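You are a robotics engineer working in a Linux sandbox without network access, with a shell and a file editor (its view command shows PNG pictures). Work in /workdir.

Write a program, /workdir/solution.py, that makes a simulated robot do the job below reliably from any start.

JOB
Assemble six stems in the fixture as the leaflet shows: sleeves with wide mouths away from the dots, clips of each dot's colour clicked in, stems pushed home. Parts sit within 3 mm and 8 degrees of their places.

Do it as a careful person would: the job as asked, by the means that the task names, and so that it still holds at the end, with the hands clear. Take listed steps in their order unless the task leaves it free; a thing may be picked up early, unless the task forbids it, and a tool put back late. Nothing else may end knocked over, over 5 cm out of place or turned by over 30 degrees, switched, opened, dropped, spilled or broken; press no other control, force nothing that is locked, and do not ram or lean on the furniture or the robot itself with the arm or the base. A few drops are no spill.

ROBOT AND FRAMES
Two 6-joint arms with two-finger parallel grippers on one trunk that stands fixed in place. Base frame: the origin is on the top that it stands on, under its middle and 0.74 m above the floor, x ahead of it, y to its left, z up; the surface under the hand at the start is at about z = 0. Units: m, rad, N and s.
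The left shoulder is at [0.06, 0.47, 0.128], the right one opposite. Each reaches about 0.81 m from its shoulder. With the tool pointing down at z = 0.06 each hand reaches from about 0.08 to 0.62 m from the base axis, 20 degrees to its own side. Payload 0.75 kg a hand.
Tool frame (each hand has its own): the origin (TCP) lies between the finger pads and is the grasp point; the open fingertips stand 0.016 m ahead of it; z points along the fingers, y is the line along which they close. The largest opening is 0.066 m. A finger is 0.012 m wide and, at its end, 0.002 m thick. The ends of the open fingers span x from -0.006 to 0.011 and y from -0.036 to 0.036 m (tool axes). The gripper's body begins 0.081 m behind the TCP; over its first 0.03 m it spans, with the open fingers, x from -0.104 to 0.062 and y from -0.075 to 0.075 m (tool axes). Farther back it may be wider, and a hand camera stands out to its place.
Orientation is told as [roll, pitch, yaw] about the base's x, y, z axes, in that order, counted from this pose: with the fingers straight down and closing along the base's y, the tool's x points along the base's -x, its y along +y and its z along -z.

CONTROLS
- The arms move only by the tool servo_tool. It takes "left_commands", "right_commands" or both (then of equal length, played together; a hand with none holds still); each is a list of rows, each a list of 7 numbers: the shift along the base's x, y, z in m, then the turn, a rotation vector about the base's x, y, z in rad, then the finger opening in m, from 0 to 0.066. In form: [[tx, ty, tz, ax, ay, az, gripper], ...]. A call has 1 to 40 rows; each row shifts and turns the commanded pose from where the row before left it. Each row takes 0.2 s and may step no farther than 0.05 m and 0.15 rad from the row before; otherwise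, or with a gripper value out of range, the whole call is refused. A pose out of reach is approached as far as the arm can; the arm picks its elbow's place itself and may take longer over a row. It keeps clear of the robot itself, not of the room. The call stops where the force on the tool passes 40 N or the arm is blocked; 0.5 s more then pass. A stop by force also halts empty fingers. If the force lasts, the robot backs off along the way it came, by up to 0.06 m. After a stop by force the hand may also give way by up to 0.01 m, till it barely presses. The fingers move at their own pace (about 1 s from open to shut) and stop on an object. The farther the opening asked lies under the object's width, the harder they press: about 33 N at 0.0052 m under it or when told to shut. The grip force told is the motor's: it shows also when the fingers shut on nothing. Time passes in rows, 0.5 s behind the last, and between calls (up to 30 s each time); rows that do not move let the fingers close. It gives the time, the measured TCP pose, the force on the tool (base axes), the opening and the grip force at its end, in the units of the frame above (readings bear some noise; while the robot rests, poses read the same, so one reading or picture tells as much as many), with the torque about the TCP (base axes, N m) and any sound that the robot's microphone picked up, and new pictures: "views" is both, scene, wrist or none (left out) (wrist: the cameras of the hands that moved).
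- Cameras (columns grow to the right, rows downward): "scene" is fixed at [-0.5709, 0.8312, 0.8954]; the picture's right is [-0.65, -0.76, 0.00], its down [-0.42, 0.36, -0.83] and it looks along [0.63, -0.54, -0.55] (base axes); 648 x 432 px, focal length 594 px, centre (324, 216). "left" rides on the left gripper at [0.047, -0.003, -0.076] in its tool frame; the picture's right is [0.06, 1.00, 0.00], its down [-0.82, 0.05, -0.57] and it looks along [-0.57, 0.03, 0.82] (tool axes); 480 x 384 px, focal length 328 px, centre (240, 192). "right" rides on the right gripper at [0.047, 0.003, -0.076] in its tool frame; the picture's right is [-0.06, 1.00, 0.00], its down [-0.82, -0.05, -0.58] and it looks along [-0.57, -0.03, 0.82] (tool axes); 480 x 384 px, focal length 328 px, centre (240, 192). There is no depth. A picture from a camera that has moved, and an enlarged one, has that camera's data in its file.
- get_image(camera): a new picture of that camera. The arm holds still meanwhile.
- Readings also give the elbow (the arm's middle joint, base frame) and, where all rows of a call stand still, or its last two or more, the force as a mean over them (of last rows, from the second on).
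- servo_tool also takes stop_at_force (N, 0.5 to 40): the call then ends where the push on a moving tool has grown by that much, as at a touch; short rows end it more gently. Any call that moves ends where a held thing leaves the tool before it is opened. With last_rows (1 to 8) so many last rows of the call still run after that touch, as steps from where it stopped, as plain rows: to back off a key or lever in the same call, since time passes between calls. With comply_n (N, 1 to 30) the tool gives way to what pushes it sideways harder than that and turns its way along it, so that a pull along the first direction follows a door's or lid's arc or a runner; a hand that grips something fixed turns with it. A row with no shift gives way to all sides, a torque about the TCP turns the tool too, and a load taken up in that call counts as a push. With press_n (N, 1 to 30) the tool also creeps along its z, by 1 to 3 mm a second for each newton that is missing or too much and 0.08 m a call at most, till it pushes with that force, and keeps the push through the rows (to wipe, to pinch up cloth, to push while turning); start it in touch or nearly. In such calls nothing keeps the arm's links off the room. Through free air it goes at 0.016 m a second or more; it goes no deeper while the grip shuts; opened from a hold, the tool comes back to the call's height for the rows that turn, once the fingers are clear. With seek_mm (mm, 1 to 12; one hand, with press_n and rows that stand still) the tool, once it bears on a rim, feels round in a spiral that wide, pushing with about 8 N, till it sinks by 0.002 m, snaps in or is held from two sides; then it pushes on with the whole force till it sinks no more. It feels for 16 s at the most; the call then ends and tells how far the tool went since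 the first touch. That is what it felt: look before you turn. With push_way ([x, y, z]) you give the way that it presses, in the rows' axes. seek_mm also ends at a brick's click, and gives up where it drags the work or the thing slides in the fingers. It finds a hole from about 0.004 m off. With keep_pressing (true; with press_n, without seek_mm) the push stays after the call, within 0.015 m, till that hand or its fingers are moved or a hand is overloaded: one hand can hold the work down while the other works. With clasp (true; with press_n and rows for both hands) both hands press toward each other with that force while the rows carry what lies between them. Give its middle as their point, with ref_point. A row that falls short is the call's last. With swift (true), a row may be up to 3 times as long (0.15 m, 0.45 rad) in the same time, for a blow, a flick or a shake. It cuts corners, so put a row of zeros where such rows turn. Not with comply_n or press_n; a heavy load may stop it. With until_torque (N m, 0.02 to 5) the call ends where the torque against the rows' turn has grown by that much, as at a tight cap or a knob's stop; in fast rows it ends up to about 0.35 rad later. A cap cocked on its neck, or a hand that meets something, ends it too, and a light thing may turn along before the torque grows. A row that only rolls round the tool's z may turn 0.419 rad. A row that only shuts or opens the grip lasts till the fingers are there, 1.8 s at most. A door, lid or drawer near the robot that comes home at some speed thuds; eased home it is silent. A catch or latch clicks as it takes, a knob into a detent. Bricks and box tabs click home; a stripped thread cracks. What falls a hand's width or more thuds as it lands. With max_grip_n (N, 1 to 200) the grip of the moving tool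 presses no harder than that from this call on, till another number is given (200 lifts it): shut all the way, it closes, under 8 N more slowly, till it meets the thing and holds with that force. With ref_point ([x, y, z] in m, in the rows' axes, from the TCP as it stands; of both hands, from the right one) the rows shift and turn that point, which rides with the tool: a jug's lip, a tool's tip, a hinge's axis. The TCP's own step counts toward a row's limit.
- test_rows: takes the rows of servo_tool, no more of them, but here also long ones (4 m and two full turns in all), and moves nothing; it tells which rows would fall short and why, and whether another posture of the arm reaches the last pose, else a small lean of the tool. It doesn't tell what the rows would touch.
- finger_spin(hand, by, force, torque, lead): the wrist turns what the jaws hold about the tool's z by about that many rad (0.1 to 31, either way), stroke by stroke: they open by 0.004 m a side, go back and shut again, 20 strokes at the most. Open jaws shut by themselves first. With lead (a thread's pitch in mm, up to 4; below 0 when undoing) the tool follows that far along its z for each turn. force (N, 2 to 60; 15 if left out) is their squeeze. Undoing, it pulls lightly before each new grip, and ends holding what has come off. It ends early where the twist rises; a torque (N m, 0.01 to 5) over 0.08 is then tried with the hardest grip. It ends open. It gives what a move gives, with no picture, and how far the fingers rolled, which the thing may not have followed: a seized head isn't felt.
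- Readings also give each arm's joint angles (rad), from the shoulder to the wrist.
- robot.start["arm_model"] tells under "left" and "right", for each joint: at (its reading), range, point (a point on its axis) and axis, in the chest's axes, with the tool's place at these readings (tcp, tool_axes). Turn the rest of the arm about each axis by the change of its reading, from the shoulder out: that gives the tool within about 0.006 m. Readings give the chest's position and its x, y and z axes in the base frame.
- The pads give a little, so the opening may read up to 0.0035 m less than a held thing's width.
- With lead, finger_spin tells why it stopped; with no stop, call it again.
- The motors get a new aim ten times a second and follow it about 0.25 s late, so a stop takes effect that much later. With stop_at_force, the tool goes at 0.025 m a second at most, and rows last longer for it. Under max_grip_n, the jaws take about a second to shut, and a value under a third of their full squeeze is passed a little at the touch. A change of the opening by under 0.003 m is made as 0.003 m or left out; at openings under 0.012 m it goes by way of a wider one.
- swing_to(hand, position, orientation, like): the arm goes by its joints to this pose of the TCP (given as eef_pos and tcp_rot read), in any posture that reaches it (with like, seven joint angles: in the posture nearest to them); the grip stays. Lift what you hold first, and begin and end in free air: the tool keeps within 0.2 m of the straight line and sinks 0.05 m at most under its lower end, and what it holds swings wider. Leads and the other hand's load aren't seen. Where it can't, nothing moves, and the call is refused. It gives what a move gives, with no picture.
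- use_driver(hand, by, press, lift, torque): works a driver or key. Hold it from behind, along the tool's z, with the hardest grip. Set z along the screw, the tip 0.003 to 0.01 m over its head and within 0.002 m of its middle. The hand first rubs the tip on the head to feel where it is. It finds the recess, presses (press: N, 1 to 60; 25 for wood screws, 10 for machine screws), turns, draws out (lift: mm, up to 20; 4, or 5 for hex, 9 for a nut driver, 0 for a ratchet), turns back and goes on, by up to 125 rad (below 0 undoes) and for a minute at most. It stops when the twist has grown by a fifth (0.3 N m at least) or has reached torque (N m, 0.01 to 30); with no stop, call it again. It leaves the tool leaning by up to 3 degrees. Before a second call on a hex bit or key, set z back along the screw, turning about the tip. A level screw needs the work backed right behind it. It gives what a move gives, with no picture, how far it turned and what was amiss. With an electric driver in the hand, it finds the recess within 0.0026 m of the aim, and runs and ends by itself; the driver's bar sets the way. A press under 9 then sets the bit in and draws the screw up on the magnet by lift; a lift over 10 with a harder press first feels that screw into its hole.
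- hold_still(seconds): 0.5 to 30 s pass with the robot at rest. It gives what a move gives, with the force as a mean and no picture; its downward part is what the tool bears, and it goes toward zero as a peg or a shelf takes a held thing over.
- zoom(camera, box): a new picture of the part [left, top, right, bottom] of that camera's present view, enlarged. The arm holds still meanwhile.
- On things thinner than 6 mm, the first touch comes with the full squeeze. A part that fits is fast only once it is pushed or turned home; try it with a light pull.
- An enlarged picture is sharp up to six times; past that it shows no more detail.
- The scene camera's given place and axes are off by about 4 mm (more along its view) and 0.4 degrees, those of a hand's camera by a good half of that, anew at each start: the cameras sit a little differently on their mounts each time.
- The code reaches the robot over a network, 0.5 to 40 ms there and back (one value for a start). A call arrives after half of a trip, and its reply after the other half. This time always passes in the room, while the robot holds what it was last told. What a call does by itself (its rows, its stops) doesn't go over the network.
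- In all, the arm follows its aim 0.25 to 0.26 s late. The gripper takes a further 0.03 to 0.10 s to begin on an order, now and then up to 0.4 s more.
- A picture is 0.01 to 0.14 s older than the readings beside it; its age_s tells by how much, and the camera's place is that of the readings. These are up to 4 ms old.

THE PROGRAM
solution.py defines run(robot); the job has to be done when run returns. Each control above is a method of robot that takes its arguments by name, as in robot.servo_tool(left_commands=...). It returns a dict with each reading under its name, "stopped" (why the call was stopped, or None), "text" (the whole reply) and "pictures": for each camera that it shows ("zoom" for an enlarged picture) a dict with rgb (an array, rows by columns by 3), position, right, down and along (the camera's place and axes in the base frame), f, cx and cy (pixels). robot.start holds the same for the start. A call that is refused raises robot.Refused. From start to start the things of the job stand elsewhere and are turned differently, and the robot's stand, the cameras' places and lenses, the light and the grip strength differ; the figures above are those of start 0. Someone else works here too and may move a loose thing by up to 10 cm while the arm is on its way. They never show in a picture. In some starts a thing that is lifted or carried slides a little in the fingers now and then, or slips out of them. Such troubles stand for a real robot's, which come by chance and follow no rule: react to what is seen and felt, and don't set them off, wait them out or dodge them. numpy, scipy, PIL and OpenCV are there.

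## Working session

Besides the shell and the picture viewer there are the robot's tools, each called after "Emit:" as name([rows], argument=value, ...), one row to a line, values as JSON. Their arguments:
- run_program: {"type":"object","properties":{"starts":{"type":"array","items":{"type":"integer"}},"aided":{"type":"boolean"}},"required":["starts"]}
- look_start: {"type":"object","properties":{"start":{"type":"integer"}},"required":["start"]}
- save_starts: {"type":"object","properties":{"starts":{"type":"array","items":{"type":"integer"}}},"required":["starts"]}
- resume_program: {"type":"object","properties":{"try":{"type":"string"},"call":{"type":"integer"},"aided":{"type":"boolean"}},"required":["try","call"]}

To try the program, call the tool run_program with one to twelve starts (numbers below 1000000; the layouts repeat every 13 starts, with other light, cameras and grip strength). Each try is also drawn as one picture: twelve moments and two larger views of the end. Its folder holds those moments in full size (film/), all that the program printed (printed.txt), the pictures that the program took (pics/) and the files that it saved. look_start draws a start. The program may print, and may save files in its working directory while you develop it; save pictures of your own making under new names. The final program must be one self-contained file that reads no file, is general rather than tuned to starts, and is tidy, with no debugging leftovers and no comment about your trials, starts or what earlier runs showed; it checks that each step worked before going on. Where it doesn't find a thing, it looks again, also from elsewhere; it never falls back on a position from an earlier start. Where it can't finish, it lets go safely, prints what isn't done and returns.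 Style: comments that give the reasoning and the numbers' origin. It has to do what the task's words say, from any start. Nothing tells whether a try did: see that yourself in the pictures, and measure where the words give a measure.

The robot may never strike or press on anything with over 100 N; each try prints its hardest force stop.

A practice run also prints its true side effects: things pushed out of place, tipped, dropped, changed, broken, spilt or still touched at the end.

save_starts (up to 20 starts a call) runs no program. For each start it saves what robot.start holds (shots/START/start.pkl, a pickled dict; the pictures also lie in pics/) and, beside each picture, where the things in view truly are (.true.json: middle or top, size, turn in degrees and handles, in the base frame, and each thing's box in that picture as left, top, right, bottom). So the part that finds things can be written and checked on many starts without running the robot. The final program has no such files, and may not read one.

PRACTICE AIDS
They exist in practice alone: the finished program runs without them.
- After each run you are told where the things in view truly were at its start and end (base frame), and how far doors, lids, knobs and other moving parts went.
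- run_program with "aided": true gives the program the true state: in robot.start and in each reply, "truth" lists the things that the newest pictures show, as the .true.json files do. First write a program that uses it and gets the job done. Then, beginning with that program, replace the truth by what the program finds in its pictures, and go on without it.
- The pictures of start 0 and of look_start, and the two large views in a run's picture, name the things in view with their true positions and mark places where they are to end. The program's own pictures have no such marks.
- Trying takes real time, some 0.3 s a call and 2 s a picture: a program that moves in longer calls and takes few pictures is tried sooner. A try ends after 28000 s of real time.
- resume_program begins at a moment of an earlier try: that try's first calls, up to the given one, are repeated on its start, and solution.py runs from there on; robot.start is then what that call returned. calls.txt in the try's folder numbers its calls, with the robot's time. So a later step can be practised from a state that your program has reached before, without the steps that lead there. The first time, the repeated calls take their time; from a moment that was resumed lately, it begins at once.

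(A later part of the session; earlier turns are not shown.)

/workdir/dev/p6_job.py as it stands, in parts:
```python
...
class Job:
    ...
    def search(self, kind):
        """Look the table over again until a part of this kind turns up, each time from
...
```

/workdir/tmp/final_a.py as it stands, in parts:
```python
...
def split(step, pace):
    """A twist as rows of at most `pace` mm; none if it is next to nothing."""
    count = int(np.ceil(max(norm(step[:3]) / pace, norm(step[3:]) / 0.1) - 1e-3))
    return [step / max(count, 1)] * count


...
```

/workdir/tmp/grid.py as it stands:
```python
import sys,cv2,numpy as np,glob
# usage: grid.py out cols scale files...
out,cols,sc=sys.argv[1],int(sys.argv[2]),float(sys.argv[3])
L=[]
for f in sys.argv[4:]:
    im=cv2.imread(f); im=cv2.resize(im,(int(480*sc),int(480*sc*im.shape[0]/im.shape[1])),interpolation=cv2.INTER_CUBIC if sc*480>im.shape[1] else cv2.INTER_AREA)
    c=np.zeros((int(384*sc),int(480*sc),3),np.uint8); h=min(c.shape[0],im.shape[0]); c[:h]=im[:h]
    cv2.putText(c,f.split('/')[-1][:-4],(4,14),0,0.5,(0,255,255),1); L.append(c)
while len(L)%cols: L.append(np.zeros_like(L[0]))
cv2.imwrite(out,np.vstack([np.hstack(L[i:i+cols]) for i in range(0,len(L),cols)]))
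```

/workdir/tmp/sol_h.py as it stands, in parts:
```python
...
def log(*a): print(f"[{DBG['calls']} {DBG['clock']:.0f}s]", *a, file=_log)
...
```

View /workdir/runs/076_start302/film.png

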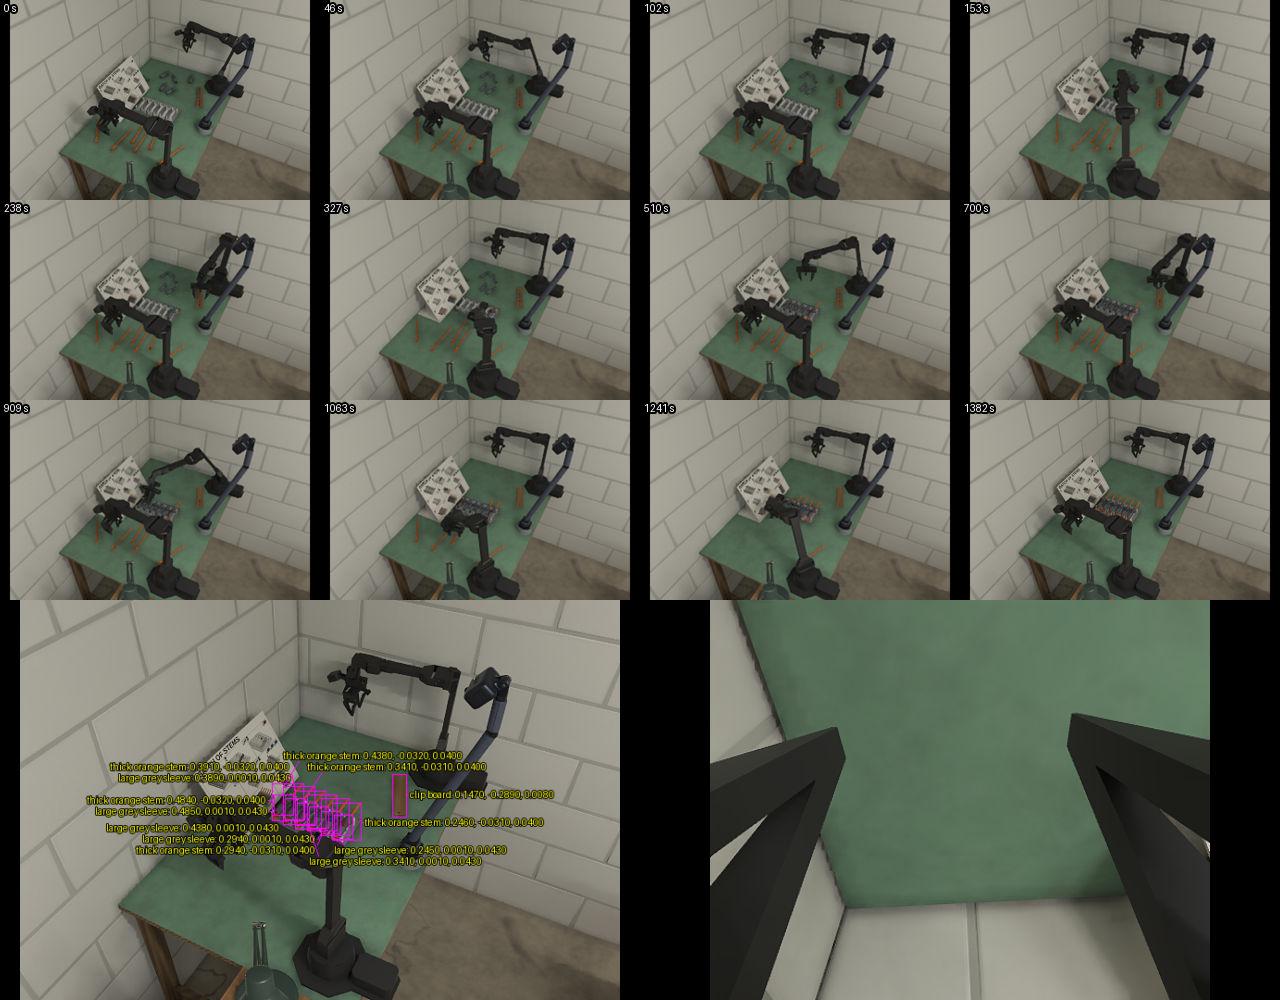

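```bash
cd /workdir; F=""; for s in 300 302 303 304 305 306 307 308 309 310 311; do f=$(ls runs/076_start$s/pics/*.png | sort -V | tail -5 | head -1); g=$(ls runs/076_start$s/pics/*.png | sort -V | tail -2 | head -1); cp $f tmp/e_${s}a.png; cp $g tmp/e_${s}b.png; done; python3 tmp/grid.py tmp/a.png 4 0.85 tmp/e_30[02345]?.png tmp/e_306?.png; python3 tmp/grid.py tmp/b.png 4 0.85 tmp/e_30[789]?.png tmp/e_31??.png
```

```text
(no output)
```

View /workdir/tmp/a.png

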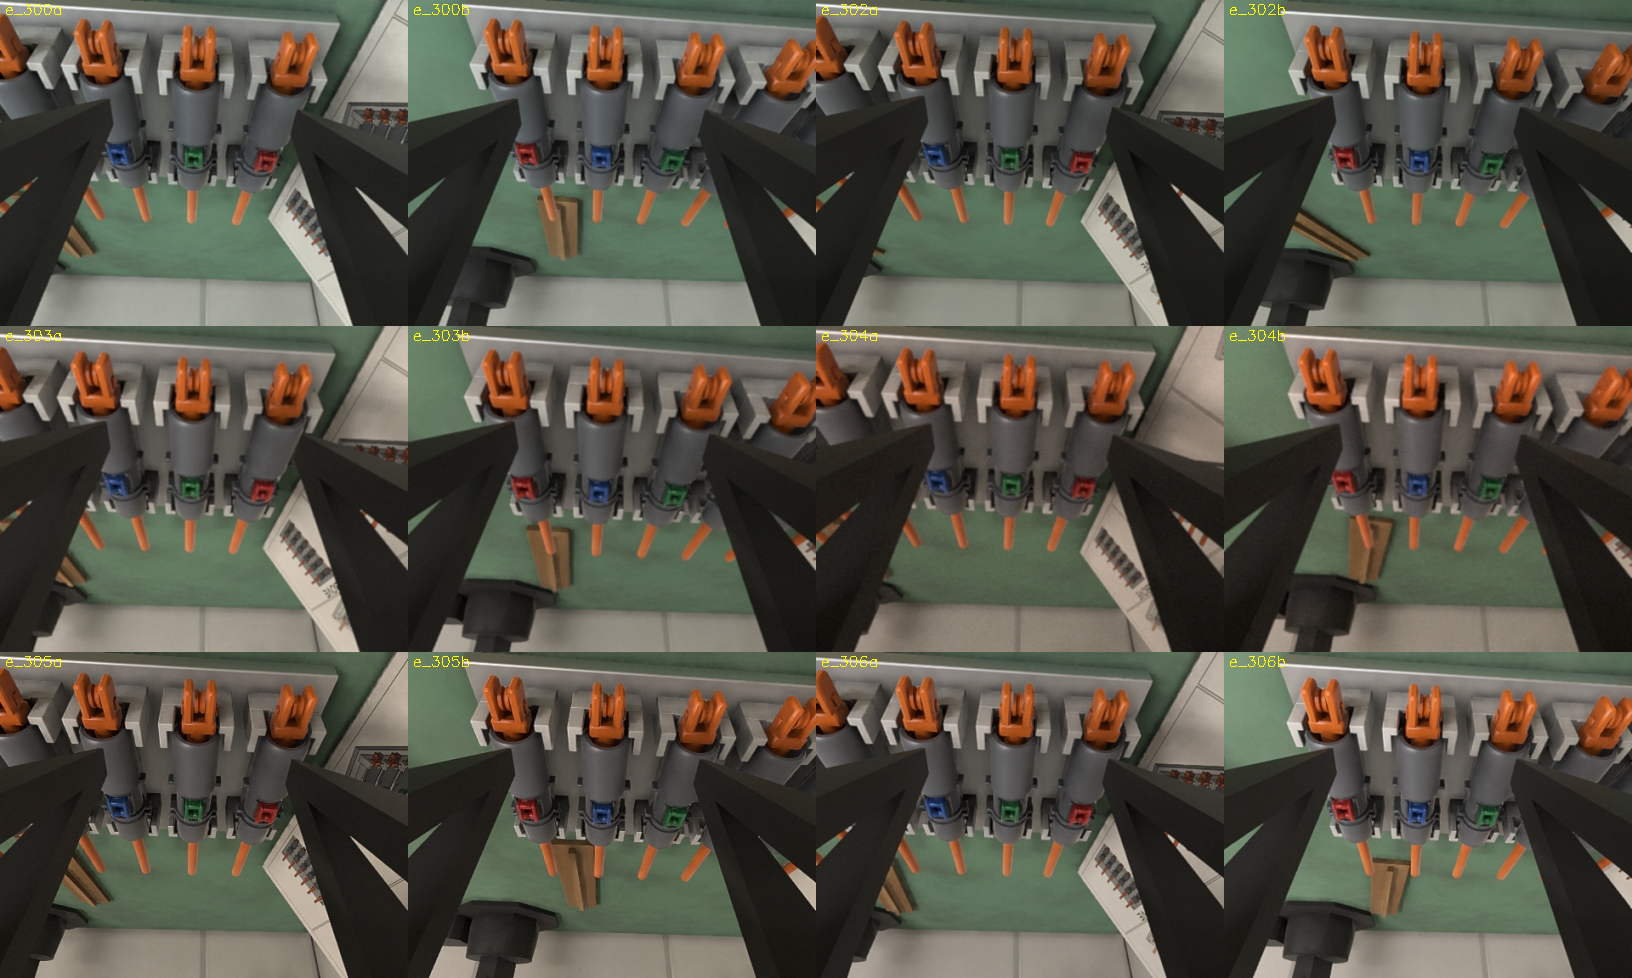

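View /workdir/tmp/b.png

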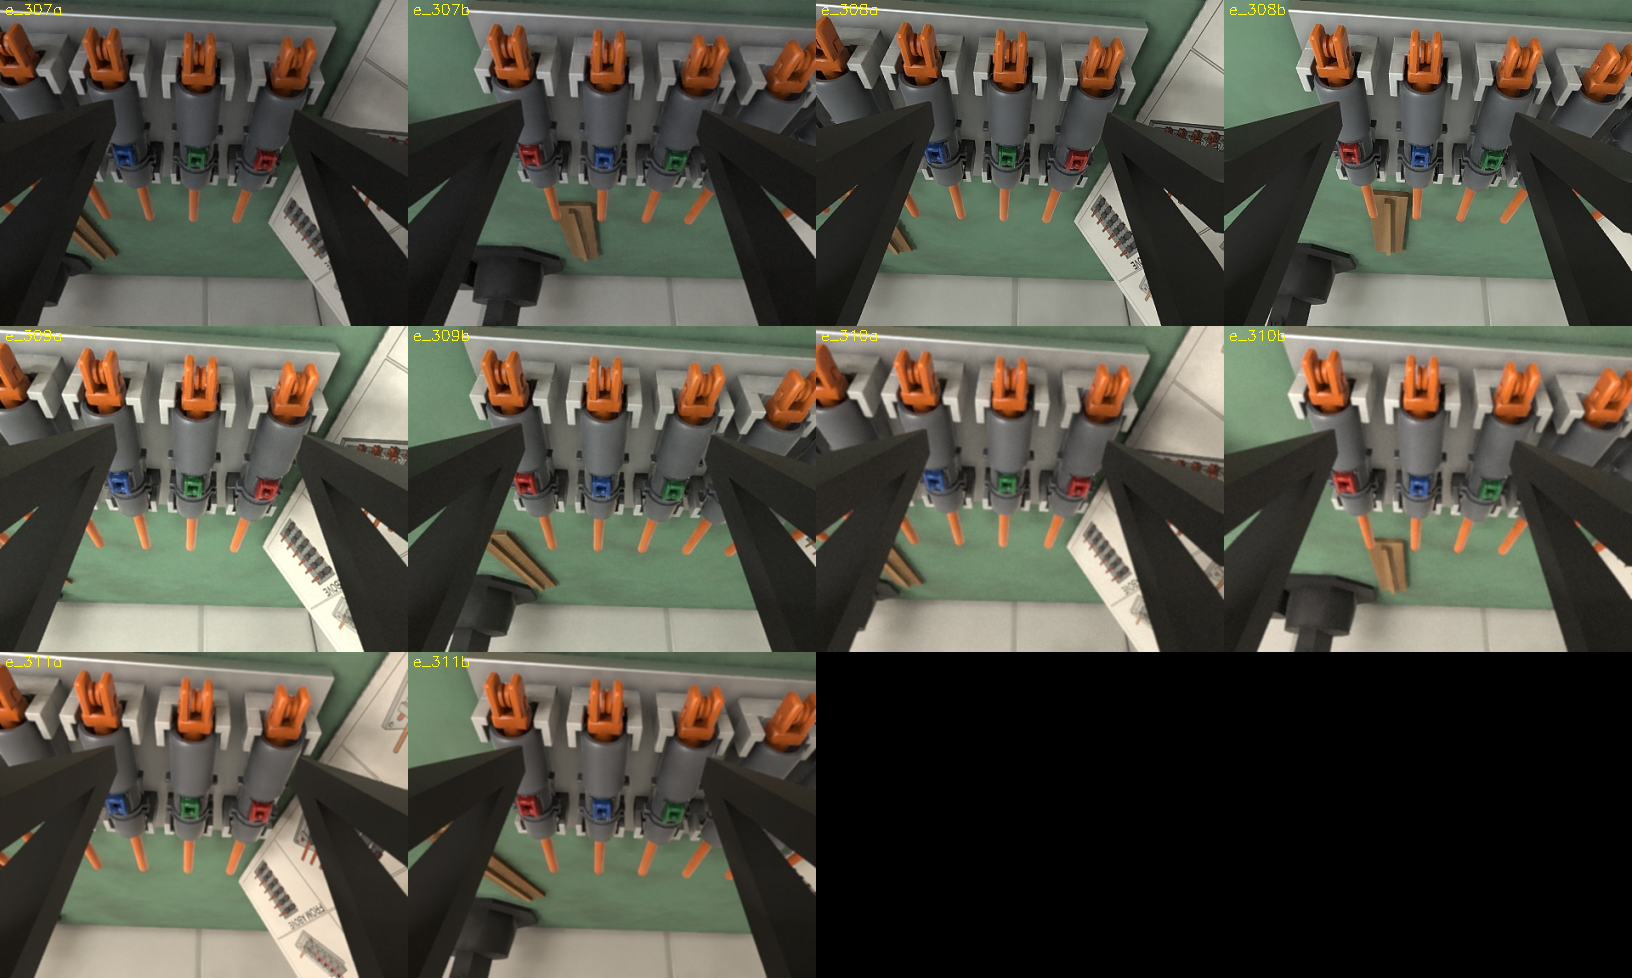

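```bash
cd /workdir; grep -n "MISHAP\|STEP\|CHOSE" runs/075_start246/log.txt | head -30; cat runs/076_start311/printed.txt
```

```text
699:[65 176s] STEP sleeve 0 real 716s
700:[65 176s]  CHOSE ('sleeve', '(-205.5,87.6,12.5|0.0,0.0,21.7)', 'left', 1.0, '(0.1,0.0,-5.3|0.0,8.0,0.0)', 'square')
758:[85 224s] MISHAP the sleeve is caught on the posts
764:[89 228s] MISHAP the sleeve has turned in the fingers
782:[99 240s]  CHOSE ('sleeve', '(-185.6,152.5,12.5|0.0,0.0,-89.3)', 'left', 0.1, '(3.1,0.0,-5.3|0.0,-8.0,0.0)', 'square')
842:[120 270s] MISHAP the sleeve is caught on the posts
869:[132 284s] MISHAP the sleeve is caught on the posts
887:[142 298s]  CHOSE ('sleeve', '(-224.5,83.7,12.5|0.0,0.0,-120.1)', 'left', 1.4, '(4.6,-0.0,-4.6|0.0,16.0,180.0)', 'square')
963:[169 338s] STEP clip 0 real 879s
964:[169 338s]  CHOSE ('red clip', '(-255.0,-139.9,20.0|0.0,0.0,-73.8)', 'right', 2.0, '(-1.4,0.0,-0.6|0.0,16.0,0.0)', 'square')
1044:[205 385s] STEP stem 0 real 913s
1045:[205 385s]  CHOSE ('stem', '(-132.6,288.9,5.5|0.0,0.0,-92.1)', 'left', 4.9, '(-46.7,0.0,-2.0|0.0,-24.0,0.0)', 'square')
1053:[208 394s]  CHOSE ('stem', '(-133.1,297.1,5.5|0.0,0.0,-92.4)', 'left', 4.4, '(-47.5,0.0,-2.5|0.0,-18.0,0.0)', 'square')
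1173:[259 458s] STEP sleeve 1 real 979s
1174:[259 458s]  CHOSE ('sleeve', '(76.6,-166.9,12.5|0.0,0.0,38.5)', 'right', 0.0, '(1.6,0.0,-6.0|0.0,0.0,0.0)', 'square')
1244:[283 498s] STEP sleeve 2 real 1021s
1245:[283 498s]  CHOSE ('sleeve', '(144.2,-347.5,12.5|0.0,0.0,1.1)', 'right', 0.6, '(0.1,0.0,-5.3|0.0,8.0,0.0)', 'square')
1315:[307 536s] STEP sleeve 3 real 1066s
1316:[307 536s]  CHOSE ('sleeve', '(107.7,-444.2,12.5|0.0,0.0,-147.8)', 'right', 0.9, '(-1.4,0.0,-4.6|0.0,16.0,0.0)', 'square')
1386:[331 572s] STEP sleeve 4 real 1110s
1387:[331 572s]  CHOSE ('sleeve', '(9.8,-388.2,12.5|0.0,0.0,80.6)', 'right', 0.0, '(-3.9,0.0,-3.5|0.0,30.0,0.0)', 'square')
1457:[355 617s] STEP sleeve 5 real 1154s
1458:[355 617s]  CHOSE ('sleeve', '(-163.3,-439.9,12.5|0.0,0.0,-68.3)', 'right', 4.6, '(41.0,-1.9,-5.7|18.0,0.0,180.0)', 'SHUNT')
1507:[373 651s]  CHOSE ('sleeve', '(-135.6,-401.5,12.5|0.0,0.0,-38.8)', 'right', 0.7, '(-3.9,0.0,-3.5|0.0,30.0,0.0)', 'square')
1579:[398 690s] STEP clip 1 real 1220s
1580:[398 690s]  CHOSE ('blue clip', '(-221.8,-249.5,20.0|0.0,0.0,-73.2)', 'right', 1.7, '(0.7,0.0,-1.3|0.0,-8.0,0.0)', 'square')
1650:[429 728s] STEP clip 2 real 1245s
1651:[429 728s]  CHOSE ('green clip', '(-193.1,-320.8,20.0|0.0,0.0,-74.7)', 'right', 5.9, '(-2.5,0.0,0.5|0.0,-30.0,180.0)', 'square')
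1678:[438 744s]  CHOSE ('green clip', '(-210.8,-286.0,20.0|0.0,0.0,-73.6)', 'right', 1.2, '(1.3,0.0,-0.7|0.0,-15.0,0.0)', 'SHUNT')
1715:[456 774s]  CHOSE ('green clip', '(-135.9,-267.5,3.5|0.0,0.0,-73.6)', 'right', 0.0, '(0.0,0.0,-2.0|0.0,0.0,0.0)', 'square')
Bay 1: the sleeve is caught on the posts.
Bay 1: the sleeve is caught on the posts.
Bay 1: the sleeve is caught on the posts.
Bay 1: the sleeve is caught on the posts.
Bay 1: the sleeve is caught on the posts.
Bay 2: the sleeve does not sit in its cradle.
Bay 5: the sleeve does not sit in its cradle.
Bay 6: the sleeve does not sit in its cradle.
All six stems are assembled.
```

```bash
cd /workdir; sed -n 715,962p runs/075_start246/log.txt | grep -v "match " | cut -c1-210
```

```text
[67 197s]   located (-204.3,87.9,12.5|-0.3,0.1,21.9) score 0.66 hand (-196.9,94.4,94.0|3.3,8.6,21.8)
[68 202s]   l 5 [ -4.7  -4.  -65.4] g66  -> [172.   94.9  50.6] F [0.4, -0.3, 2.3] w65.9 
[68 202s]   go (-200.4,89.5,36.9|-0.0,8.0,21.9) off [ 0.5  0.6 -0.7]
[69 202s]   located (-204.4,87.8,12.5|-0.4,0.0,22.0) score 0.69 hand (-199.9,90.0,36.0|0.1,8.3,21.8)
[70 203s]   l 4 [ -2.5  -1.5 -13. ] g42  -> [169.2  93.2  38.1] F [0.9, 0.6, 2.4] w41.9 
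[70 203s]   go (-202.2,88.5,23.0|0.0,8.0,22.0) off [-0.3 -0.2  0.5]
[71 204s]   l 3 [-0.7 -0.2 -7.4] g42  -> [167.7  92.8  31. ] F [0.5, -0.6, 3.1] w41.9 
[71 204s]   go (-203.1,88.2,16.1|0.0,8.0,22.0) off [-0.8 -0.1  0.3]
[72 206s]   l 4 [-0.7 -0.4 -9.2] g42  -> [168.   91.7  21.9] F [1.4, -0.8, 3.0] w41.9 
[72 206s]   go (-204.3,87.7,7.2|0.0,8.0,22.0) off [ 0.8 -0.7  0.1]
[73 207s]   l 1 [0. 0. 0.] g0 {'max_grip_n': 200} -> [167.1  92.   20.8] F [1.2, -2.6, 3.9] w27.8 
[74 208s]   l 4 [ 1.9 -5.8 27.2] g0  -> [166.5  93.   37.7] F [1.0, 0.5, -4.3] w27.8 
[74 208s]   go (-204.4,87.3,22.2|0.2,7.9,22.4) off [-0.8  0.9  0.9]
[75 210s]   l 6 [15.   4.9 67. ] g0  -> [177.7  95.5 102.5] F [-0.2, 0.1, -4.8] w27.8 
[75 210s]   go (-193.5,92.1,90.0|0.0,8.0,22.0) off [-1.1 -1.6 -2.1]
[76 214s]   l 19 [ 72.5 -49.1  -9.1] g0  -> [251.5  44.3 100.7] F [-4.7, 8.1, -1.5] w26.9 
[76 214s]   go (-116.8,47.6,86.2|0.0,1.9,-90.0) off [ 0.9 -1.5 -1.2]
[77 214s]   held (-0.7,-0.0,6.2|-0.0,-7.9,-0.0) -> (-0.3,-0.2,4.4|0.1,-8.6,-0.3)
[77 214s]   located (0.0,0.0,0.0|0.0,0.0,0.0) score 0.78 hand (-116.1,46.2,85.0|-1.7,2.8,-90.1)
[78 217s]   l 5 [ -7.2 -58.  -19.9] g0  -> [246.7 -11.6  80.3] F [-3.9, 10.9, -1.3] w26.6 
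[78 217s]   go (-119.4,-10.1,65.1|-0.1,2.6,-89.8) off [-0.9  0.6 -0.5]
[79 218s]   l 4 [ 3.7  5.8 -0.8] g0  -> [248.   -9.7  70.4] F [4.8, -11.9, -0.9] w26.6 
[79 218s]   go (-119.4,-6.6,56.1|-0.1,2.6,-89.8) off [ 0.3 -1.  -1.3]
[80 220s]   l 4 [-0.3  4.5 -5.6] g0  -> [247.5  -5.8  64. ] F [4.2, -11.3, -0.9] w26.6 
[80 220s]   go (-119.4,-3.1,49.1|-0.1,2.6,-89.8) off [-0.2 -0.6 -0.7]
[81 221s]   l 5 [ 1.2  6.5 -5.2] g0  -> [247.9  -1.8  62. ] F [4.5, -13.8, -0.3] w26.6 
[81 221s]   go (-119.4,2.4,43.1|-0.1,2.6,-89.8) off [ 0.3 -2.3  3.2]
[82 222s]   l 1 [ 0.6  3.9 -6.5] g0  -> [247.6  -1.7  61.6] F [3.1, -12.5, 0.6] w26.6 
[82 222s]   lean [-0.  2. -4.] (-119.3,0.1,45.9|0.2,1.5,-89.8)
[83 223s]   l 1 [ 0.6  4.  -6.5] g0  -> [247.4  -1.7  61.4] F [1.2, -9.5, 0.9] w26.6 
[83 223s]   lean [-0.  2. -4.] (-119.5,0.1,45.7|0.1,1.5,-90.1)
[84 223s]   l 1 [ 0.6  4.  -6.5] g0  -> [247.3  -1.7  61.3] F [2.0, -12.3, 2.8] w26.6 
[84 223s]   lean [-0.  2. -4.] (-119.6,0.1,45.6|0.1,1.5,-90.1)
[85 224s]   l 1 [ 0.6  4.  -6.5] g0  -> [246.3  -1.1  59.6] F [3.0, -17.1, 6.8] w24.3 
[85 224s]   lean [-0.  2. -4.] (-120.6,0.8,43.9|-0.1,1.8,-90.2)
[85 224s] MISHAP the sleeve is caught on the posts
[86 224s] TRUTH [('gresle', [245, 3, 52], -90.0, 34), ('oraste', [232, 296, 6], -92.0, 1), ('gresle', [210, -442, 13], -69.0, 0), ('oraste', [286, 333, 6], -87.0, 1), ('gresle', [442, -167, 13], 39.0, 0), ('ora
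[87 226s]   l 6 [ -2.8 -22.1  76.9] g0  -> [248.3  -4.4 106.7] F [0.5, 0.9, -3.9] w24.3 
[87 226s]   go (-120.6,-0.7,90.0|-0.1,1.8,-90.2) off [ 1.9 -2.1  1. ]
[88 228s]   l 5 [ 1.7 52.6 -7.5] g0  -> [251.8  46.6 106.6] F [2.7, -9.7, -0.3] w24.3 
[88 228s]   go (-116.7,47.6,88.1|-0.1,2.6,-89.8) off [1.2 0.8 2.7]
[89 228s] MISHAP the sleeve has turned in the fingers
[90 228s] TRUTH [('gresle', [249, 51, 99], -89.0, 34), ('oraste', [232, 296, 6], -92.0, 1), ('gresle', [210, -442, 13], -69.0, 0), ('oraste', [286, 333, 6], -87.0, 1), ('gresle', [442, -167, 13], 39.0, 0), ('or
[91 229s]   l 2 [0. 0. 0.] g0  -> [251.7  47.  106.9] F [3.1, -9.0, -0.4] w24.3 
[91 229s]   go (-115.5,48.4,90.8|-0.3,2.1,-89.4) off [-0.1  0.4  0.3]
[92 231s]   l 6 [-72.2  87.9  -0.9] g0  -> [180.3 135.3 111.8] F [3.1, -5.8, -0.9] w24.3 
[92 231s]   go (-185.5,140.5,90.0|-0.0,8.6,-89.3) off [-2.3 -1.3  5.9]
[93 233s]   l 6 [  4.1  11.5 -75.3] g0  -> [184.1 147.1  42.3] F [-0.5, -1.3, 2.4] w24.3 
[93 233s]   go (-185.6,149.9,27.9|-0.0,8.6,-89.3) off [ 1.9  1.5 -1.2]
[94 234s]   l 4 [ -2.4   1.4 -10.1] g0  -> [182.9 148.   33.2] F [-0.2, -0.9, 2.5] w24.3 
[94 234s]   go (-185.6,152.9,16.6|-0.0,8.6,-89.3) off [ 0.8 -0.6  1. ]
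[95 235s]   l 3 [-0.8  0.6 -6. ] g0  -> [182.7 149.6  27.6] F [0.1, -0.1, 2.5] w24.3 
[95 235s]   go (-185.6,152.9,11.6|-0.0,8.6,-89.3) off [0.7 1.  0.4]
[96 237s]   l 3 [-0.7 -0.9 -3.4] g0  -> [182.1 148.6  24.4] F [1.9, -0.8, 2.5] w24.3 
[96 237s]   go (-185.6,152.9,8.6|-0.1,8.3,-89.3) off [ 0.1 -0.   0.2]
[97 237s]   l 1 [ 1.1 -2.8  4.9] g0  -> [181.9 148.6  24.3] F [0.2, 1.2, 0.1] w24.3 
[98 238s]   l 1 [0. 0. 0.] g42 {'max_grip_n': 200} -> [181.8 148.5  24.4] F [0.3, 1.1, -0.2] w42.2 
[99 240s]   l 5 [-0.3 -7.7 34.6] g42  -> [182.5 143.7  54.4] F [0.7, -0.7, -4.2] w42.2 
[99 240s]   go (-185.8,148.4,38.5|-0.1,8.4,-89.1) off [ 0.3 -0.6  0.3]
[99 240s]  CHOSE ('sleeve', '(-185.6,152.5,12.5|0.0,0.0,-89.3)', 'left', 0.1, '(3.1,0.0,-5.3|0.0,-8.0,0.0)', 'square')
[100 243s]   l 5 [ 0.8 -7.5 51.4] g66  -> [183.5 134.6 105.3] F [-0.4, 1.0, -3.4] w65.9 
[100 243s]   go (-184.9,140.2,90.0|-0.6,8.5,-89.3) off [ 0.2 -1.6 -0.5]
[101 244s]   l 6 [-0.8 31.  -2.8] g66  -> [180.5 161.2 107.5] F [1.9, -5.3, -0.1] w65.9 
[101 244s]   go (-185.7,161.1,90.0|0.0,-8.0,-89.3) off [-0.8 -0.8  1.4]
[102 244s]   located (-192.8,152.3,12.5|0.2,0.1,-88.8) score 0.69 hand (-186.4,160.3,91.3|0.3,-8.7,-89.1)
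[103 249s]   l 5 [ -9.   -7.8 -61. ] g66  -> [174.2 153.3  51.5] F [0.7, -0.6, 2.9] w65.9 
[103 249s]   go (-192.8,153.4,36.9|0.0,-8.0,-88.8) off [ 0.5 -0.5 -1.4]
[104 249s]   located (-192.9,152.3,12.5|0.2,0.1,-88.8) score 0.64 hand (-192.2,153.0,35.7|-0.3,-7.9,-88.9)
[105 250s]   l 4 [ -0.6  -1.5 -12.7] g42  -> [173.2 151.9  39.6] F [1.2, 0.4, 3.1] w41.9 
[105 250s]   go (-192.9,151.4,23.0|0.0,-8.0,-88.8) off [-0.1  0.3  0.7]
[106 251s]   l 2 [ 0.  -1.3 -7.7] g42  -> [173.2 150.4  32. ] F [1.3, -0.3, 3.0] w41.9 
[106 251s]   go (-192.9,150.4,16.1|0.0,-8.0,-88.8) off [-0.  -0.2  0.1]
[107 253s]   l 4 [-0.4 -1.2 -9. ] g42  -> [172.5 149.5  22.3] F [0.0, -0.5, 2.9] w41.9 
[107 253s]   go (-192.8,149.2,7.2|0.0,-8.0,-88.8) off [-0.6  0.2 -0.6]
[108 254s]   l 1 [0. 0. 0.] g0 {'max_grip_n': 200} -> [172.6 149.5  21.8] F [0.6, -0.4, 3.8] w27.8 
[109 255s]   l 4 [ 3.4 -5.7 25.2] g0  -> [173.2 149.6  37.7] F [0.7, -0.7, -4.6] w27.8 
[109 255s]   go (-193.3,149.4,22.0|-0.0,-7.9,-88.9) off [ 0.4  0.  -0.2]
[110 257s]   l 6 [ 2.2 12.4 68.3] g0  -> [174.  159.2 105.8] F [-0.2, 0.0, -4.7] w27.8 
[110 257s]   go (-193.1,160.8,90.0|0.0,-8.0,-88.8) off [ 0.  -2.2 -0.3]
[111 259s]   l 9 [  75.1 -193.1  -10.9] g0  -> [249.8 -35.1  94.6] F [-4.1, 9.0, -0.7] w27.8 
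[111 259s]   go (-116.8,-36.4,86.4|-0.0,-13.9,-90.0) off [ 0.4 -1.  -7.2]
[112 259s]   held (-2.0,-0.0,6.8|0.0,7.9,0.0) -> (-2.0,0.0,6.8|-0.1,8.2,-0.1)
[112 259s]   located (0.0,0.0,0.0|0.0,0.0,0.0) score 0.78 hand (-116.1,-37.6,79.3|0.1,-13.2,-89.9)
[113 262s]   l 4 [-4.4 26.1 -8.1] g0  -> [246.2 -10.8  79.5] F [3.3, -9.9, -1.2] w27.8 
[113 262s]   go (-119.5,-13.6,63.4|0.1,-14.2,-89.9) off [-0.1  0.2  0.8]
[114 263s]   l 4 [ 0.4  3.5 -9.8] g0  -> [246.   -8.1  70.7] F [3.4, -9.4, -0.9] w27.8 
[114 263s]   go (-119.5,-10.1,54.4|0.1,-14.2,-89.9) off [-0.1 -0.6  1. ]
[115 265s]   l 5 [ 1.   4.4 -8. ] g0  -> [246.6  -2.6  63.6] F [2.6, -9.0, -0.8] w27.8 
[115 265s]   go (-119.5,-6.6,47.4|0.1,-14.2,-89.9) off [0.6 1.5 0.9]
[116 266s]   l 5 [-0.9  3.4 -4. ] g0  -> [246.4  -0.3  61. ] F [3.0, -9.5, -1.8] w27.8 
[116 266s]   go (-119.5,-1.1,41.4|0.1,-14.2,-89.9) off [ 0.5 -1.8  4.3]
[117 267s]   l 2 [ 0.1  5.2 -7.6] g0  -> [245.7  -0.3  60.3] F [4.2, -12.6, 0.2] w27.8 
[117 267s]   lean [-0.  2. -4.] (-119.7,-3.0,45.1|0.4,-15.0,-90.1)
[118 268s]   l 2 [ 0.   5.2 -7.6] g0  -> [245.5  -0.2  60.3] F [4.1, -17.6, 4.7] w27.8 
[118 268s]   lean [-0.  2. -4.] (-119.8,-2.9,45.1|0.5,-15.1,-90.2)
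[119 269s]   l 2 [ 0.   5.2 -7.6] g0  -> [245.1  -0.2  60.3] F [4.7, -18.6, 4.8] w27.8 
[119 269s]   lean [-0.  2. -4.] (-120.2,-2.9,45.1|0.6,-15.1,-90.4)
[120 270s]   l 2 [ 0.   5.2 -7.6] g0  -> [244.6  -0.2  58.4] F [4.3, -19.5, 3.4] w27.8 
[120 270s]   lean [-0.  2. -4.] (-120.7,-2.8,43.2|0.5,-14.8,-90.4)
[120 270s] MISHAP the sleeve is caught on the posts
[121 270s] TRUTH [('gresle', [244, 3, 50], -90.0, 5), ('oraste', [232, 296, 6], -92.0, 1), ('gresle', [210, -442, 13], -69.0, 0), ('oraste', [286, 333, 6], -87.0, 1), ('gresle', [442, -167, 13], 39.0, 0), ('ora
[122 272s]   l 6 [  0.1 -13.1  84.4] g0  -> [245.3   8.8 109.1] F [0.2, -0.3, -4.0] w27.8 
[122 272s]   go (-121.1,9.6,90.0|0.5,-14.8,-90.4) off [ 0.7 -3.6  3.8]
[123 274s]   l 5 [ -0.1 -43.3 -19.3] g0  -> [250.2 -31.1  98.6] F [-2.8, 9.2, -1.4] w27.8 
[123 274s]   go (-116.9,-36.1,86.4|0.1,-14.2,-89.9) off [ 1.2  2.4 -3.2]
[124 274s]   held (-2.0,0.0,6.8|-0.0,8.2,-0.0) -> (-1.8,-0.0,6.9|-0.4,10.1,-0.1)
[124 274s]   located (0.0,0.0,0.0|0.0,0.0,0.0) score 0.79 hand (-116.1,-33.6,83.2|0.1,-13.8,-89.8)
[125 276s]   l 4 [ -1.   23.8 -12.3] g0  -> [245.8 -10.6  80.1] F [2.9, -9.3, -2.0] w27.8 
[125 276s]   go (-119.4,-13.7,63.3|0.3,-16.1,-89.9) off [-0.5  0.1  1.6]
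[126 278s]   l 4 [  0.4   4.6 -23. ] g0  -> [245.9  -7.6  70.5] F [-0.3, -1.2, 2.8] w27.8 
[126 278s]   go (-119.4,-10.2,54.3|0.3,-16.1,-89.9) off [-0.3 -0.3  0.9]
[127 279s]   l 5 [-0.2  3.6 -7.9] g0  -> [245.2  -3.4  62. ] F [-0.8, -1.9, 2.2] w27.8 
[127 279s]   go (-119.4,-6.7,47.3|0.3,-16.1,-89.9) off [-0.9  0.5 -0.5]
[128 280s]   l 5 [1.5 3.6 6.7] g0  -> [246.2   0.1  59.1] F [3.4, -10.9, -0.9] w27.8 
[128 280s]   go (-119.4,-1.2,41.3|0.3,-16.1,-89.9) off [ 0.1 -1.6  2.6]
[129 282s]   l 2 [-0.   5.3 -7.7] g0  -> [246.1   0.1  58.7] F [4.5, -13.2, -0.4] w27.8 
[129 282s]   lean [-0.  2. -4.] (-119.4,-2.9,43.5|0.3,-16.7,-89.7)
[130 282s]   l 2 [-0.1  5.3 -7.7] g0  -> [245.8   0.2  58.7] F [4.5, -18.9, 2.8] w27.8 
[130 282s]   lean [-0.  2. -4.] (-119.6,-2.8,43.6|0.4,-16.7,-89.9)
[131 283s]   l 2 [-0.1  5.3 -7.7] g0  -> [245.5   0.1  58.7] F [1.9, -13.4, 2.9] w27.8 
[131 283s]   lean [-0.  2. -4.] (-119.9,-2.9,43.5|0.5,-16.7,-90.1)
[132 284s]   l 2 [-0.1  5.3 -7.7] g0  -> [245.2   0.1  56.3] F [5.3, -20.8, 4.5] w28.2 
[132 284s]   lean [-0.  2. -4.] (-120.2,-2.8,41.1|0.5,-16.4,-90.0)
[132 284s] MISHAP the sleeve is caught on the posts
[133 284s] TRUTH [('gresle', [245, 3, 48], -90.0, 5), ('oraste', [232, 296, 6], -92.0, 1), ('gresle', [210, -442, 13], -69.0, 0), ('oraste', [286, 333, 6], -87.0, 1), ('gresle', [442, -167, 13], 39.0, 0), ('ora
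[134 286s]   l 7 [  1.1 -11.   85.3] g0  -> [246.5  14.5 108.2] F [-0.6, 0.0, -4.2] w27.8 
[134 286s]   go (-120.6,11.6,90.0|0.5,-16.4,-90.0) off [ 1.2 -0.3  3. ]
[135 289s]   l 7 [-104.6   83.4   -8.3] g0  -> [147.7  93.7 111.8] F [2.7, -7.5, -0.1] w27.8 
[135 289s]   go (-218.9,94.2,90.0|0.3,-10.1,-120.0) off [ 0.1 -2.2  6.3]
[136 291s]   l 6 [ -6.2  -9.  -78.8] g0  -> [141.   86.   39.5] F [0.5, -1.9, 3.1] w27.8 
[136 291s]   go (-224.3,84.1,25.7|0.3,-10.1,-120.0) off [-0.2  0.6 -1.6]
[137 292s]   l 4 [-0.2 -8.9 -5.7] g0  -> [140.7  83.   29.4] F [0.1, 6.3, 0.0] w27.8 
[137 292s]   go (-226.0,81.1,14.5|0.3,-10.1,-120.0) off [ 1.2  0.8 -0.5]
[138 293s]   l 4 [-2.7  4.4 -8.3] g0  -> [139.7  82.6  24.9] F [0.3, -1.1, 2.0] w27.8 
[138 293s]   go (-226.0,81.1,9.5|0.3,-10.1,-120.0) off [0.3 0.4 0. ]
[139 295s]   l 3 [-0.7 -0.5 -3. ] g0  -> [139.2  81.4  22.8] F [1.3, -0.1, 4.9] w27.8 
[139 295s]   go (-226.0,81.1,6.5|0.2,-10.2,-120.0) off [-0.1 -0.8  0.9]
[140 295s]   l 1 [ 2.  -3.   6.1] g0  -> [139.1  81.4  22.7] F [-0.4, 2.3, -0.7] w27.8 
[141 296s]   l 1 [0. 0. 0.] g42 {'max_grip_n': 200} -> [138.9  81.9  22.7] F [-0.7, 3.9, 0.2] w41.9 
[142 298s]   l 5 [ 4.9  2.9 35.5] g42  -> [139.8  86.5  52.3] F [-0.4, -0.2, -3.7] w41.9 
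[142 298s]   go (-223.9,85.4,36.8|0.1,-10.1,-120.0) off [-2.2 -0.  -0. ]
[142 298s]  CHOSE ('sleeve', '(-224.5,83.7,12.5|0.0,0.0,-120.1)', 'left', 1.4, '(4.6,-0.0,-4.6|0.0,16.0,180.0)', 'square')
[143 301s]   l 5 [ 5.5  8.2 53.2] g66  -> [146.3  91.  104.4] F [-0.6, 0.3, -4.2] w65.9 
[143 301s]   go (-221.2,93.3,90.0|-0.2,-10.0,-120.1) off [ 1.  -3.7 -1.2]
[144 307s]   l 27 [ 7.3 21.5 -5.4] g66  -> [154.8 110.4 104. ] F [2.4, -6.8, -1.2] w65.9 
[144 307s]   go (-215.0,100.1,90.0|0.0,16.0,59.9) off [-0.8  1.8  0.5]
[145 307s]   located (-225.3,82.8,12.5|0.2,0.1,-120.4) score 0.68 hand (-215.7,101.9,90.9|2.6,13.6,59.7)
[146 311s]   l 5 [-11.9 -15.6 -62.4] g66  -> [147.1  95.6  47.8] F [1.4, -0.9, 2.7] w65.9 
[146 311s]   go (-223.4,85.9,36.7|0.0,16.0,59.6) off [ 1.4  0.6 -1.6]
[147 311s]   located (-225.2,82.5,12.5|0.3,-0.1,-120.2) score 0.61 hand (-222.1,86.6,35.3|0.5,16.1,60.1)
[148 313s]   l 4 [ -3.6  -4.3 -12. ] g42  -> [143.5  92.2  33.9] F [0.2, 2.7, 1.8] w41.9 
[148 313s]   go (-225.3,82.3,23.3|0.0,16.0,59.8) off [-0.1  1.  -1.9]
[149 314s]   l 2 [-1.  -2.6 -4.8] g42  -> [142.   88.7  30.9] F [1.2, -0.6, 2.6] w41.9 
[149 314s]   go (-226.3,80.6,16.5|0.0,16.0,59.8) off [-0.4 -0.9  1.8]
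[150 315s]   l 4 [ -0.9  -1.3 -10.5] g42  -> [139.8  88.6  20. ] F [0.0, 0.8, 2.1] w41.9 
[150 315s]   go (-227.5,78.5,7.9|0.0,16.0,59.8) off [-1.4  1.3 -0.5]
[151 316s]   l 3 [ 1.6 -1.  -0.1] g42  -> [142.1  87.1  19.5] F [1.4, -1.4, 1.4] w41.9 
[151 316s]   go (-227.5,78.5,7.4|0.1,16.0,59.8) off [ 1.1 -0.3 -0.5]
[152 318s]   l 1 [0. 0. 0.] g0 {'max_grip_n': 200} -> [141.4  87.5  19.2] F [0.6, 0.4, 2.5] w27.8 
[153 319s]   l 4 [ 0.9 -4.4 26.5] g0  -> [139.9  88.3  35.3] F [0.7, -0.8, -4.8] w27.8 
[153 319s]   go (-227.2,78.6,22.6|-0.1,16.0,59.4) off [-1.9  0.8  0.1]
[154 321s]   l 6 [16.5 20.4 67.2] g0  -> [155.  106.6 104.3] F [0.1, 0.8, -4.0] w27.8 
[154 321s]   go (-215.7,98.8,90.0|0.0,16.0,59.8) off [ 0.8 -1.5  1.5]
[155 323s]   l 7 [  87.5 -129.4  -13.2] g0  -> [242.8 -23.9  92. ] F [-3.5, 8.4, -1.0] w27.8 
[155 323s]   go (-123.2,-33.3,87.1|-0.0,22.0,90.0) off [ 1.1 -1.7 -7.2]
[156 323s]   held (2.6,0.0,6.9|0.0,16.0,-180.0) -> (1.5,-0.1,7.2|0.8,14.8,-180.0)
[156 323s]   located (0.0,0.0,0.0|0.0,0.0,0.0) score 0.79 hand (-122.2,-34.6,80.1|-0.4,21.5,90.1)
[157 325s]   l 4 [ 0.8 23.7 -9.7] g0  -> [244.9  -2.7  75.7] F [3.2, -8.8, -0.7] w27.8 
[157 325s]   go (-119.7,-13.9,63.3|0.8,20.8,90.2) off [-0.5  0.7  0.4]
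[158 326s]   l 4 [ -0.1   3.9 -21.6] g0  -> [244.6  -1.3  67.4] F [0.9, -0.7, 2.7] w27.8 
[158 326s]   go (-119.7,-10.4,54.3|0.8,20.8,90.2) off [-0.7 -1.4  1.2]
[159 328s]   l 4 [ 0.6  4.8 -8.2] g0  -> [244.5   4.9  57.5] F [-0.2, -2.4, 1.8] w27.8 
[159 328s]   go (-119.7,-6.9,47.3|0.8,20.8,90.2) off [-0.7  1.4 -1.8]
[160 329s]   l 4 [1.3 2.6 7.4] g0  -> [244.8   6.9  56. ] F [2.1, -9.9, -2.5] w27.8 
[160 329s]   go (-119.7,-1.4,41.3|0.8,20.8,90.2) off [-0.3 -2.2  2.9]
[161 330s]   l 2 [-0.4  5.5 -7.9] g0  -> [244.4   7.   56.2] F [3.9, -13.6, -0.1] w27.8 
[161 330s]   lean [-0.  2. -4.] (-120.4,-3.6,44.4|0.5,21.6,89.4)
[162 331s]   l 2 [-0.4  5.5 -7.9] g0  -> [244.3   7.3  56.2] F [2.7, -12.9, 1.7] w27.8 
[162 331s]   lean [-0.  2. -4.] (-120.5,-3.3,44.5|0.5,21.6,89.5)
[163 332s]   l 2 [-0.4  5.5 -8. ] g0  -> [243.9   7.3  56.1] F [3.3, -15.4, 3.4] w27.8 
[163 332s]   lean [-0.  2. -4.] (-120.9,-3.3,44.4|0.5,21.6,89.4)
[164 333s]   l 2 [-0.4  5.5 -7.9] g0  -> [243.9   7.7  51.9] F [3.0, -19.9, 3.0] w28.2 
[164 333s]   lean [-0.  2. -4.] (-121.0,-2.8,40.1|0.9,21.0,89.5)
[165 334s]   l 2 [ -0.3 -25.3  27.2] g0  -> [243.    7.3  52.1] F [-1.6, 1.9, -1.7] w27.8 
[166 335s]   l 1 [0. 0. 0.] g42 {'max_grip_n': 200} -> [243.    7.2  52.4] F [-1.6, 0.3, -1.2] w41.9 
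[167 336s]   l 5 [ 0.7 13.2 31.7] g42  -> [243.8  17.3  81.5] F [2.8, -5.4, -2.0] w41.9 
[167 336s]   go (-121.3,7.4,68.6|0.8,21.0,89.1) off [-0.2 -0.9  1.1]
[168 338s]   l 4 [ -2.2 -16.5  25.7] g66  -> [245.9   4.4 107. ] F [-0.6, 3.3, -3.3] w65.9 
[168 338s]   go (-122.6,-4.1,90.0|0.8,21.1,88.7) off [ 3.  -2.4  5.2]
[169 338s]   located (0.0,0.0,0.0|0.0,0.0,0.0) score 0.71 hand (-119.7,-6.5,95.4|0.1,21.7,88.3)
[169 338s]   located (-120.1,-0.4,42.1|1.6,-0.8,-90.2) score 0.68 hand (-119.7,-6.5,95.4|0.1,21.6,88.3)
[169 338s]   TRUE [('sleeve', [245, 2, 43], -90.0, 0)]
[169 338s] CHECKPOINT clip0 169
```

```bash
cd /workdir; cat > tmp/sl.py <<'E'
import re,glob,collections,sys
cnt=collections.Counter()
for f in sorted(glob.glob('runs/0[67]*/log.txt')):
    n=int(f[5:8])
    if n<66: continue
    L=open(f).read().split('\n'); i=0
    while i<len(L):
        if re.search(r'lean \[ *-?0\. +[12]\. +-4\.\]',L[i]):
            side=L[i-1].split(']')[1].split()[0]
            prev=L[i-2]; off=re.search(r'off \[(.*)\]',prev); goal=re.search(r'go \((.*?)\|',prev)
            g=list(map(float,goal.group(1).split(','))) if goal else None
            zs=[];xs=[];F=[]
            while 'lean' in L[i]:
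                m=re.search(r'\] \((.*?)\|',L[i]); p=list(map(float,m.group(1).split(','))); zs.append(round(p[2]-g[2]+5,1)); xs.append(round(p[0]-g[0],1))
                F.append(float(re.search(r'F \[(.*?)\]',L[i-1]).group(1).split(',')[2])); i+=2
            res='caught' if 'MISHAP' in L[i-1] else 'ok'
            if res=='ok':
                for l in L[i:i+40]:
                    if 'MISHAP' in l and 'sit' in l: res='nosit'; break
                    if 'CHECKPOINT' in l: break
            cnt[side,len(zs),res]+=1
            if side=='l' or res!='ok': print(f[5:17],side,round((g[0]+120)/48),off.group(1),'z',zs,'x',xs,'F',F,res)
        i+=1
for k in sorted(cnt): print(k,cnt[k])
E
python3 tmp/sl.py
```

```text
071_start241 l 3 -0.9 -2.6  2.9 z [7.3, 7.1, 6.6, 3.4] x [-1.3, -1.2, -1.2, -1.7] F [3.8, 2.3, 2.8, 5.0] ok
074_start241 l 3 -0.8 -2.6  1.1 z [6.0, 3.6, 0.6] x [-0.8, -0.7, -0.9] F [5.2, 5.7, 7.3] ok
075_start246 l 0  0.3 -2.3  3.2 z [7.8, 7.6, 7.5, 5.8] x [0.1, -0.1, -0.2, -1.2] F [0.6, 0.9, 2.8, 6.8] caught
075_start246 l 0  0.5 -1.8  4.3 z [8.7, 8.7, 8.7, 6.8] x [-0.2, -0.3, -0.7, -1.2] F [0.2, 4.7, 4.8, 3.4] caught
075_start246 l 0  0.1 -1.6  2.6 z [7.2, 7.3, 7.2, 4.8] x [0.0, -0.2, -0.5, -0.8] F [-0.4, 2.8, 2.9, 4.5] caught
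075_start246 l 0 -0.3 -2.2  2.9 z [8.1, 8.2, 8.1, 3.8] x [-0.7, -0.8, -1.2, -1.3] F [-0.1, 1.7, 3.4, 3.0] ok
075_start247 l 0 -0.6 -2.3  2.9 z [8.1, 8.1, 7.6, 4.1] x [-0.8, -0.8, -0.9, -0.8] F [-4.3, 1.6, 3.5, 5.1] caught
075_start247 l 0 -0.1 -2.4  1.6 z [6.1, 3.0, 1.1, 1.1] x [-0.2, -0.6, -0.1, 0.0] F [0.7, 5.2, 8.0, 13.0] ok
075_start253 l 0 -0.2 -1.2  1.1 z [6.2, 6.0, 5.9, 0.9] x [0.0, -0.3, -0.5, -0.7] F [2.1, 1.7, 2.6, 1.4] ok
('l', 3, 'ok') 1
('l', 4, 'caught') 4
('l', 4, 'ok') 4
('r', 1, 'ok') 3
('r', 2, 'ok') 65
('r', 3, 'ok') 10
('r', 4, 'ok') 3
```

```bash
cd /workdir; cat tmp/pm.py tmp/mont.py; ls runs/076_start311/pics | grep png | wc -l; sed -n 1,5p runs/076_start311/calls.txt | cut -c1-200; python3 tmp/pm.py 076_start311 1 700 | tr '\n' ' ' | cut -c1-3000
```

```text
import sys,glob,os
run=sys.argv[1]; a,b=int(sys.argv[2]),int(sys.argv[3])
calls=[l.split() for l in open(f'/workdir/runs/{run}/calls.txt') if l.split()[3] in('get_image','zoom')]
pics=sorted((f for f in os.listdir(f'/workdir/runs/{run}/pics') if f.endswith('png') and not f.startswith('000')),key=lambda f:int(f.split('_')[0]))
print(' '.join(f"{c[0]}@{float(c[1]):.0f}={p[:-4]}" for c,p in zip(calls,pics) if a<=int(c[0])<=b))
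import sys, cv2, numpy as np, glob
run, cols, sc = sys.argv[1], int(sys.argv[2]), float(sys.argv[3])
ims = []
for n in sys.argv[4:]:
    f = glob.glob(f'/workdir/runs/{run}/pics/{int(n):03d}_*.png')[0]
    im = cv2.resize(cv2.convertScaleAbs(cv2.imread(f), alpha=1.25), (int(480 * sc), int(384 * sc)), interpolation=cv2.INTER_AREA if sc < 1 else cv2.INTER_CUBIC)
    cv2.putText(im, n, (4, 16), 0, 0.55, (0, 255, 255), 2); ims.append(im)
while len(ims) % cols: ims.append(ims[0] * 0)
cv2.imwrite('/workdir/tmp/a.png', np.vstack([np.hstack(ims[i:i + cols]) for i in range(0, len(ims), cols)]))
168
1 2.0 s servo_tool
2 3.4 s servo_tool
3 3.4 s get_image
4 3.6 s get_image
5 6.8 s servo_tool
3@3=003_right 4@4=004_left 6@7=007_right 8@18=010_right 10@22=012_right 12@25=015_right 14@29=017_right 16@32=020_right 18@34=022_right 19@39=023_zoom 20@40=025_zoom 21@40=026_zoom 22@41=027_zoom 23@42=028_zoom 24@42=029_zoom 26@45=032_right 28@54=035_right 30@65=038_right 31@73=039_zoom 32@73=041_zoom 35@80=045_right 36@82=046_zoom 37@82=047_zoom 38@83=048_zoom 39@83=049_zoom 40@84=051_zoom 41@84=052_zoom 43@87=054_right 44@88=055_zoom 45@88=056_zoom 48@99=061_left 50@103=064_left 52@106=066_left 54@110=069_left 56@112=071_left 58@119=074_left 60@125=076_left 62@131=079_left 65@141=083_left 67@151=086_left 69@162=089_left 71@166=091_left 79@179=100_left 90@192=113_left 110@224=135_left 112@228=138_left 120@238=146_left 135@258=163_left 156@290=186_left 158@294=188_left 167@306=198_left 178@320=210_left 191@336=224_left 195@347=228_zoom 197@349=231_zoom 207@363=241_right 210@366=244_right 217@372=252_right 229@391=265_left 231@394=267_left 233@396=269_left 246@411=282_left 250@417=287_left 277@454=315_left 280@463=319_right 282@467=321_right 285@471=324_right 287@478=326_right 289@482=328_right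 297@493=337_right 309@507=349_right 312@516=353_right 314@531=355_right 326@545=368_right 337@558=379_right 339@568=381_right 341@571=383_right 353@587=396_right 364@600=407_right 366@607=410_right 368@611=412_right 376@626=420_right 387@638=431_right 389@645=434_right 391@648=436_right 406@670=451_right 418@684=464_right 421@689=467_right 423@698=469_right 431@708=477_right 442@721=489_right 444@730=491_right 446@734=493_right 463@760=511_right 465@764=513_right 475@777=523_right 487@792=535_right 491@802=540_left 493@811=542_left 501@820=550_left 514@836=564_left 517@846=567_zoom 519@848=569_zoom 527@859=577_right 530@862=580_right 536@868=586_right 546@880=597_zoom 548@882=599_zoom 565@911=616_zoom 567@914=618_zoom 575@925=626_right 578@928=630_right 586@936=638_right 598@954=650_zoom 600@956=652_zoom 608@967=660_right 611@970=663_right 618@977=671_right 628@989=681_zoom 630@991=683_zoom 647@1018=700_zoom 649@1021=702_zoom 659@1036=713_right 662@1039=716_right 671@1048=725_right 682@1062=736_zoom 684@1064=738_zoom 
```

```bash
cd /workdir; python3 tmp/mont.py 076_start311 4 0.85 328 337 349 353 355 368 379 436 451 464 467 469 477 489 493 511
```

```text
(no output)
```

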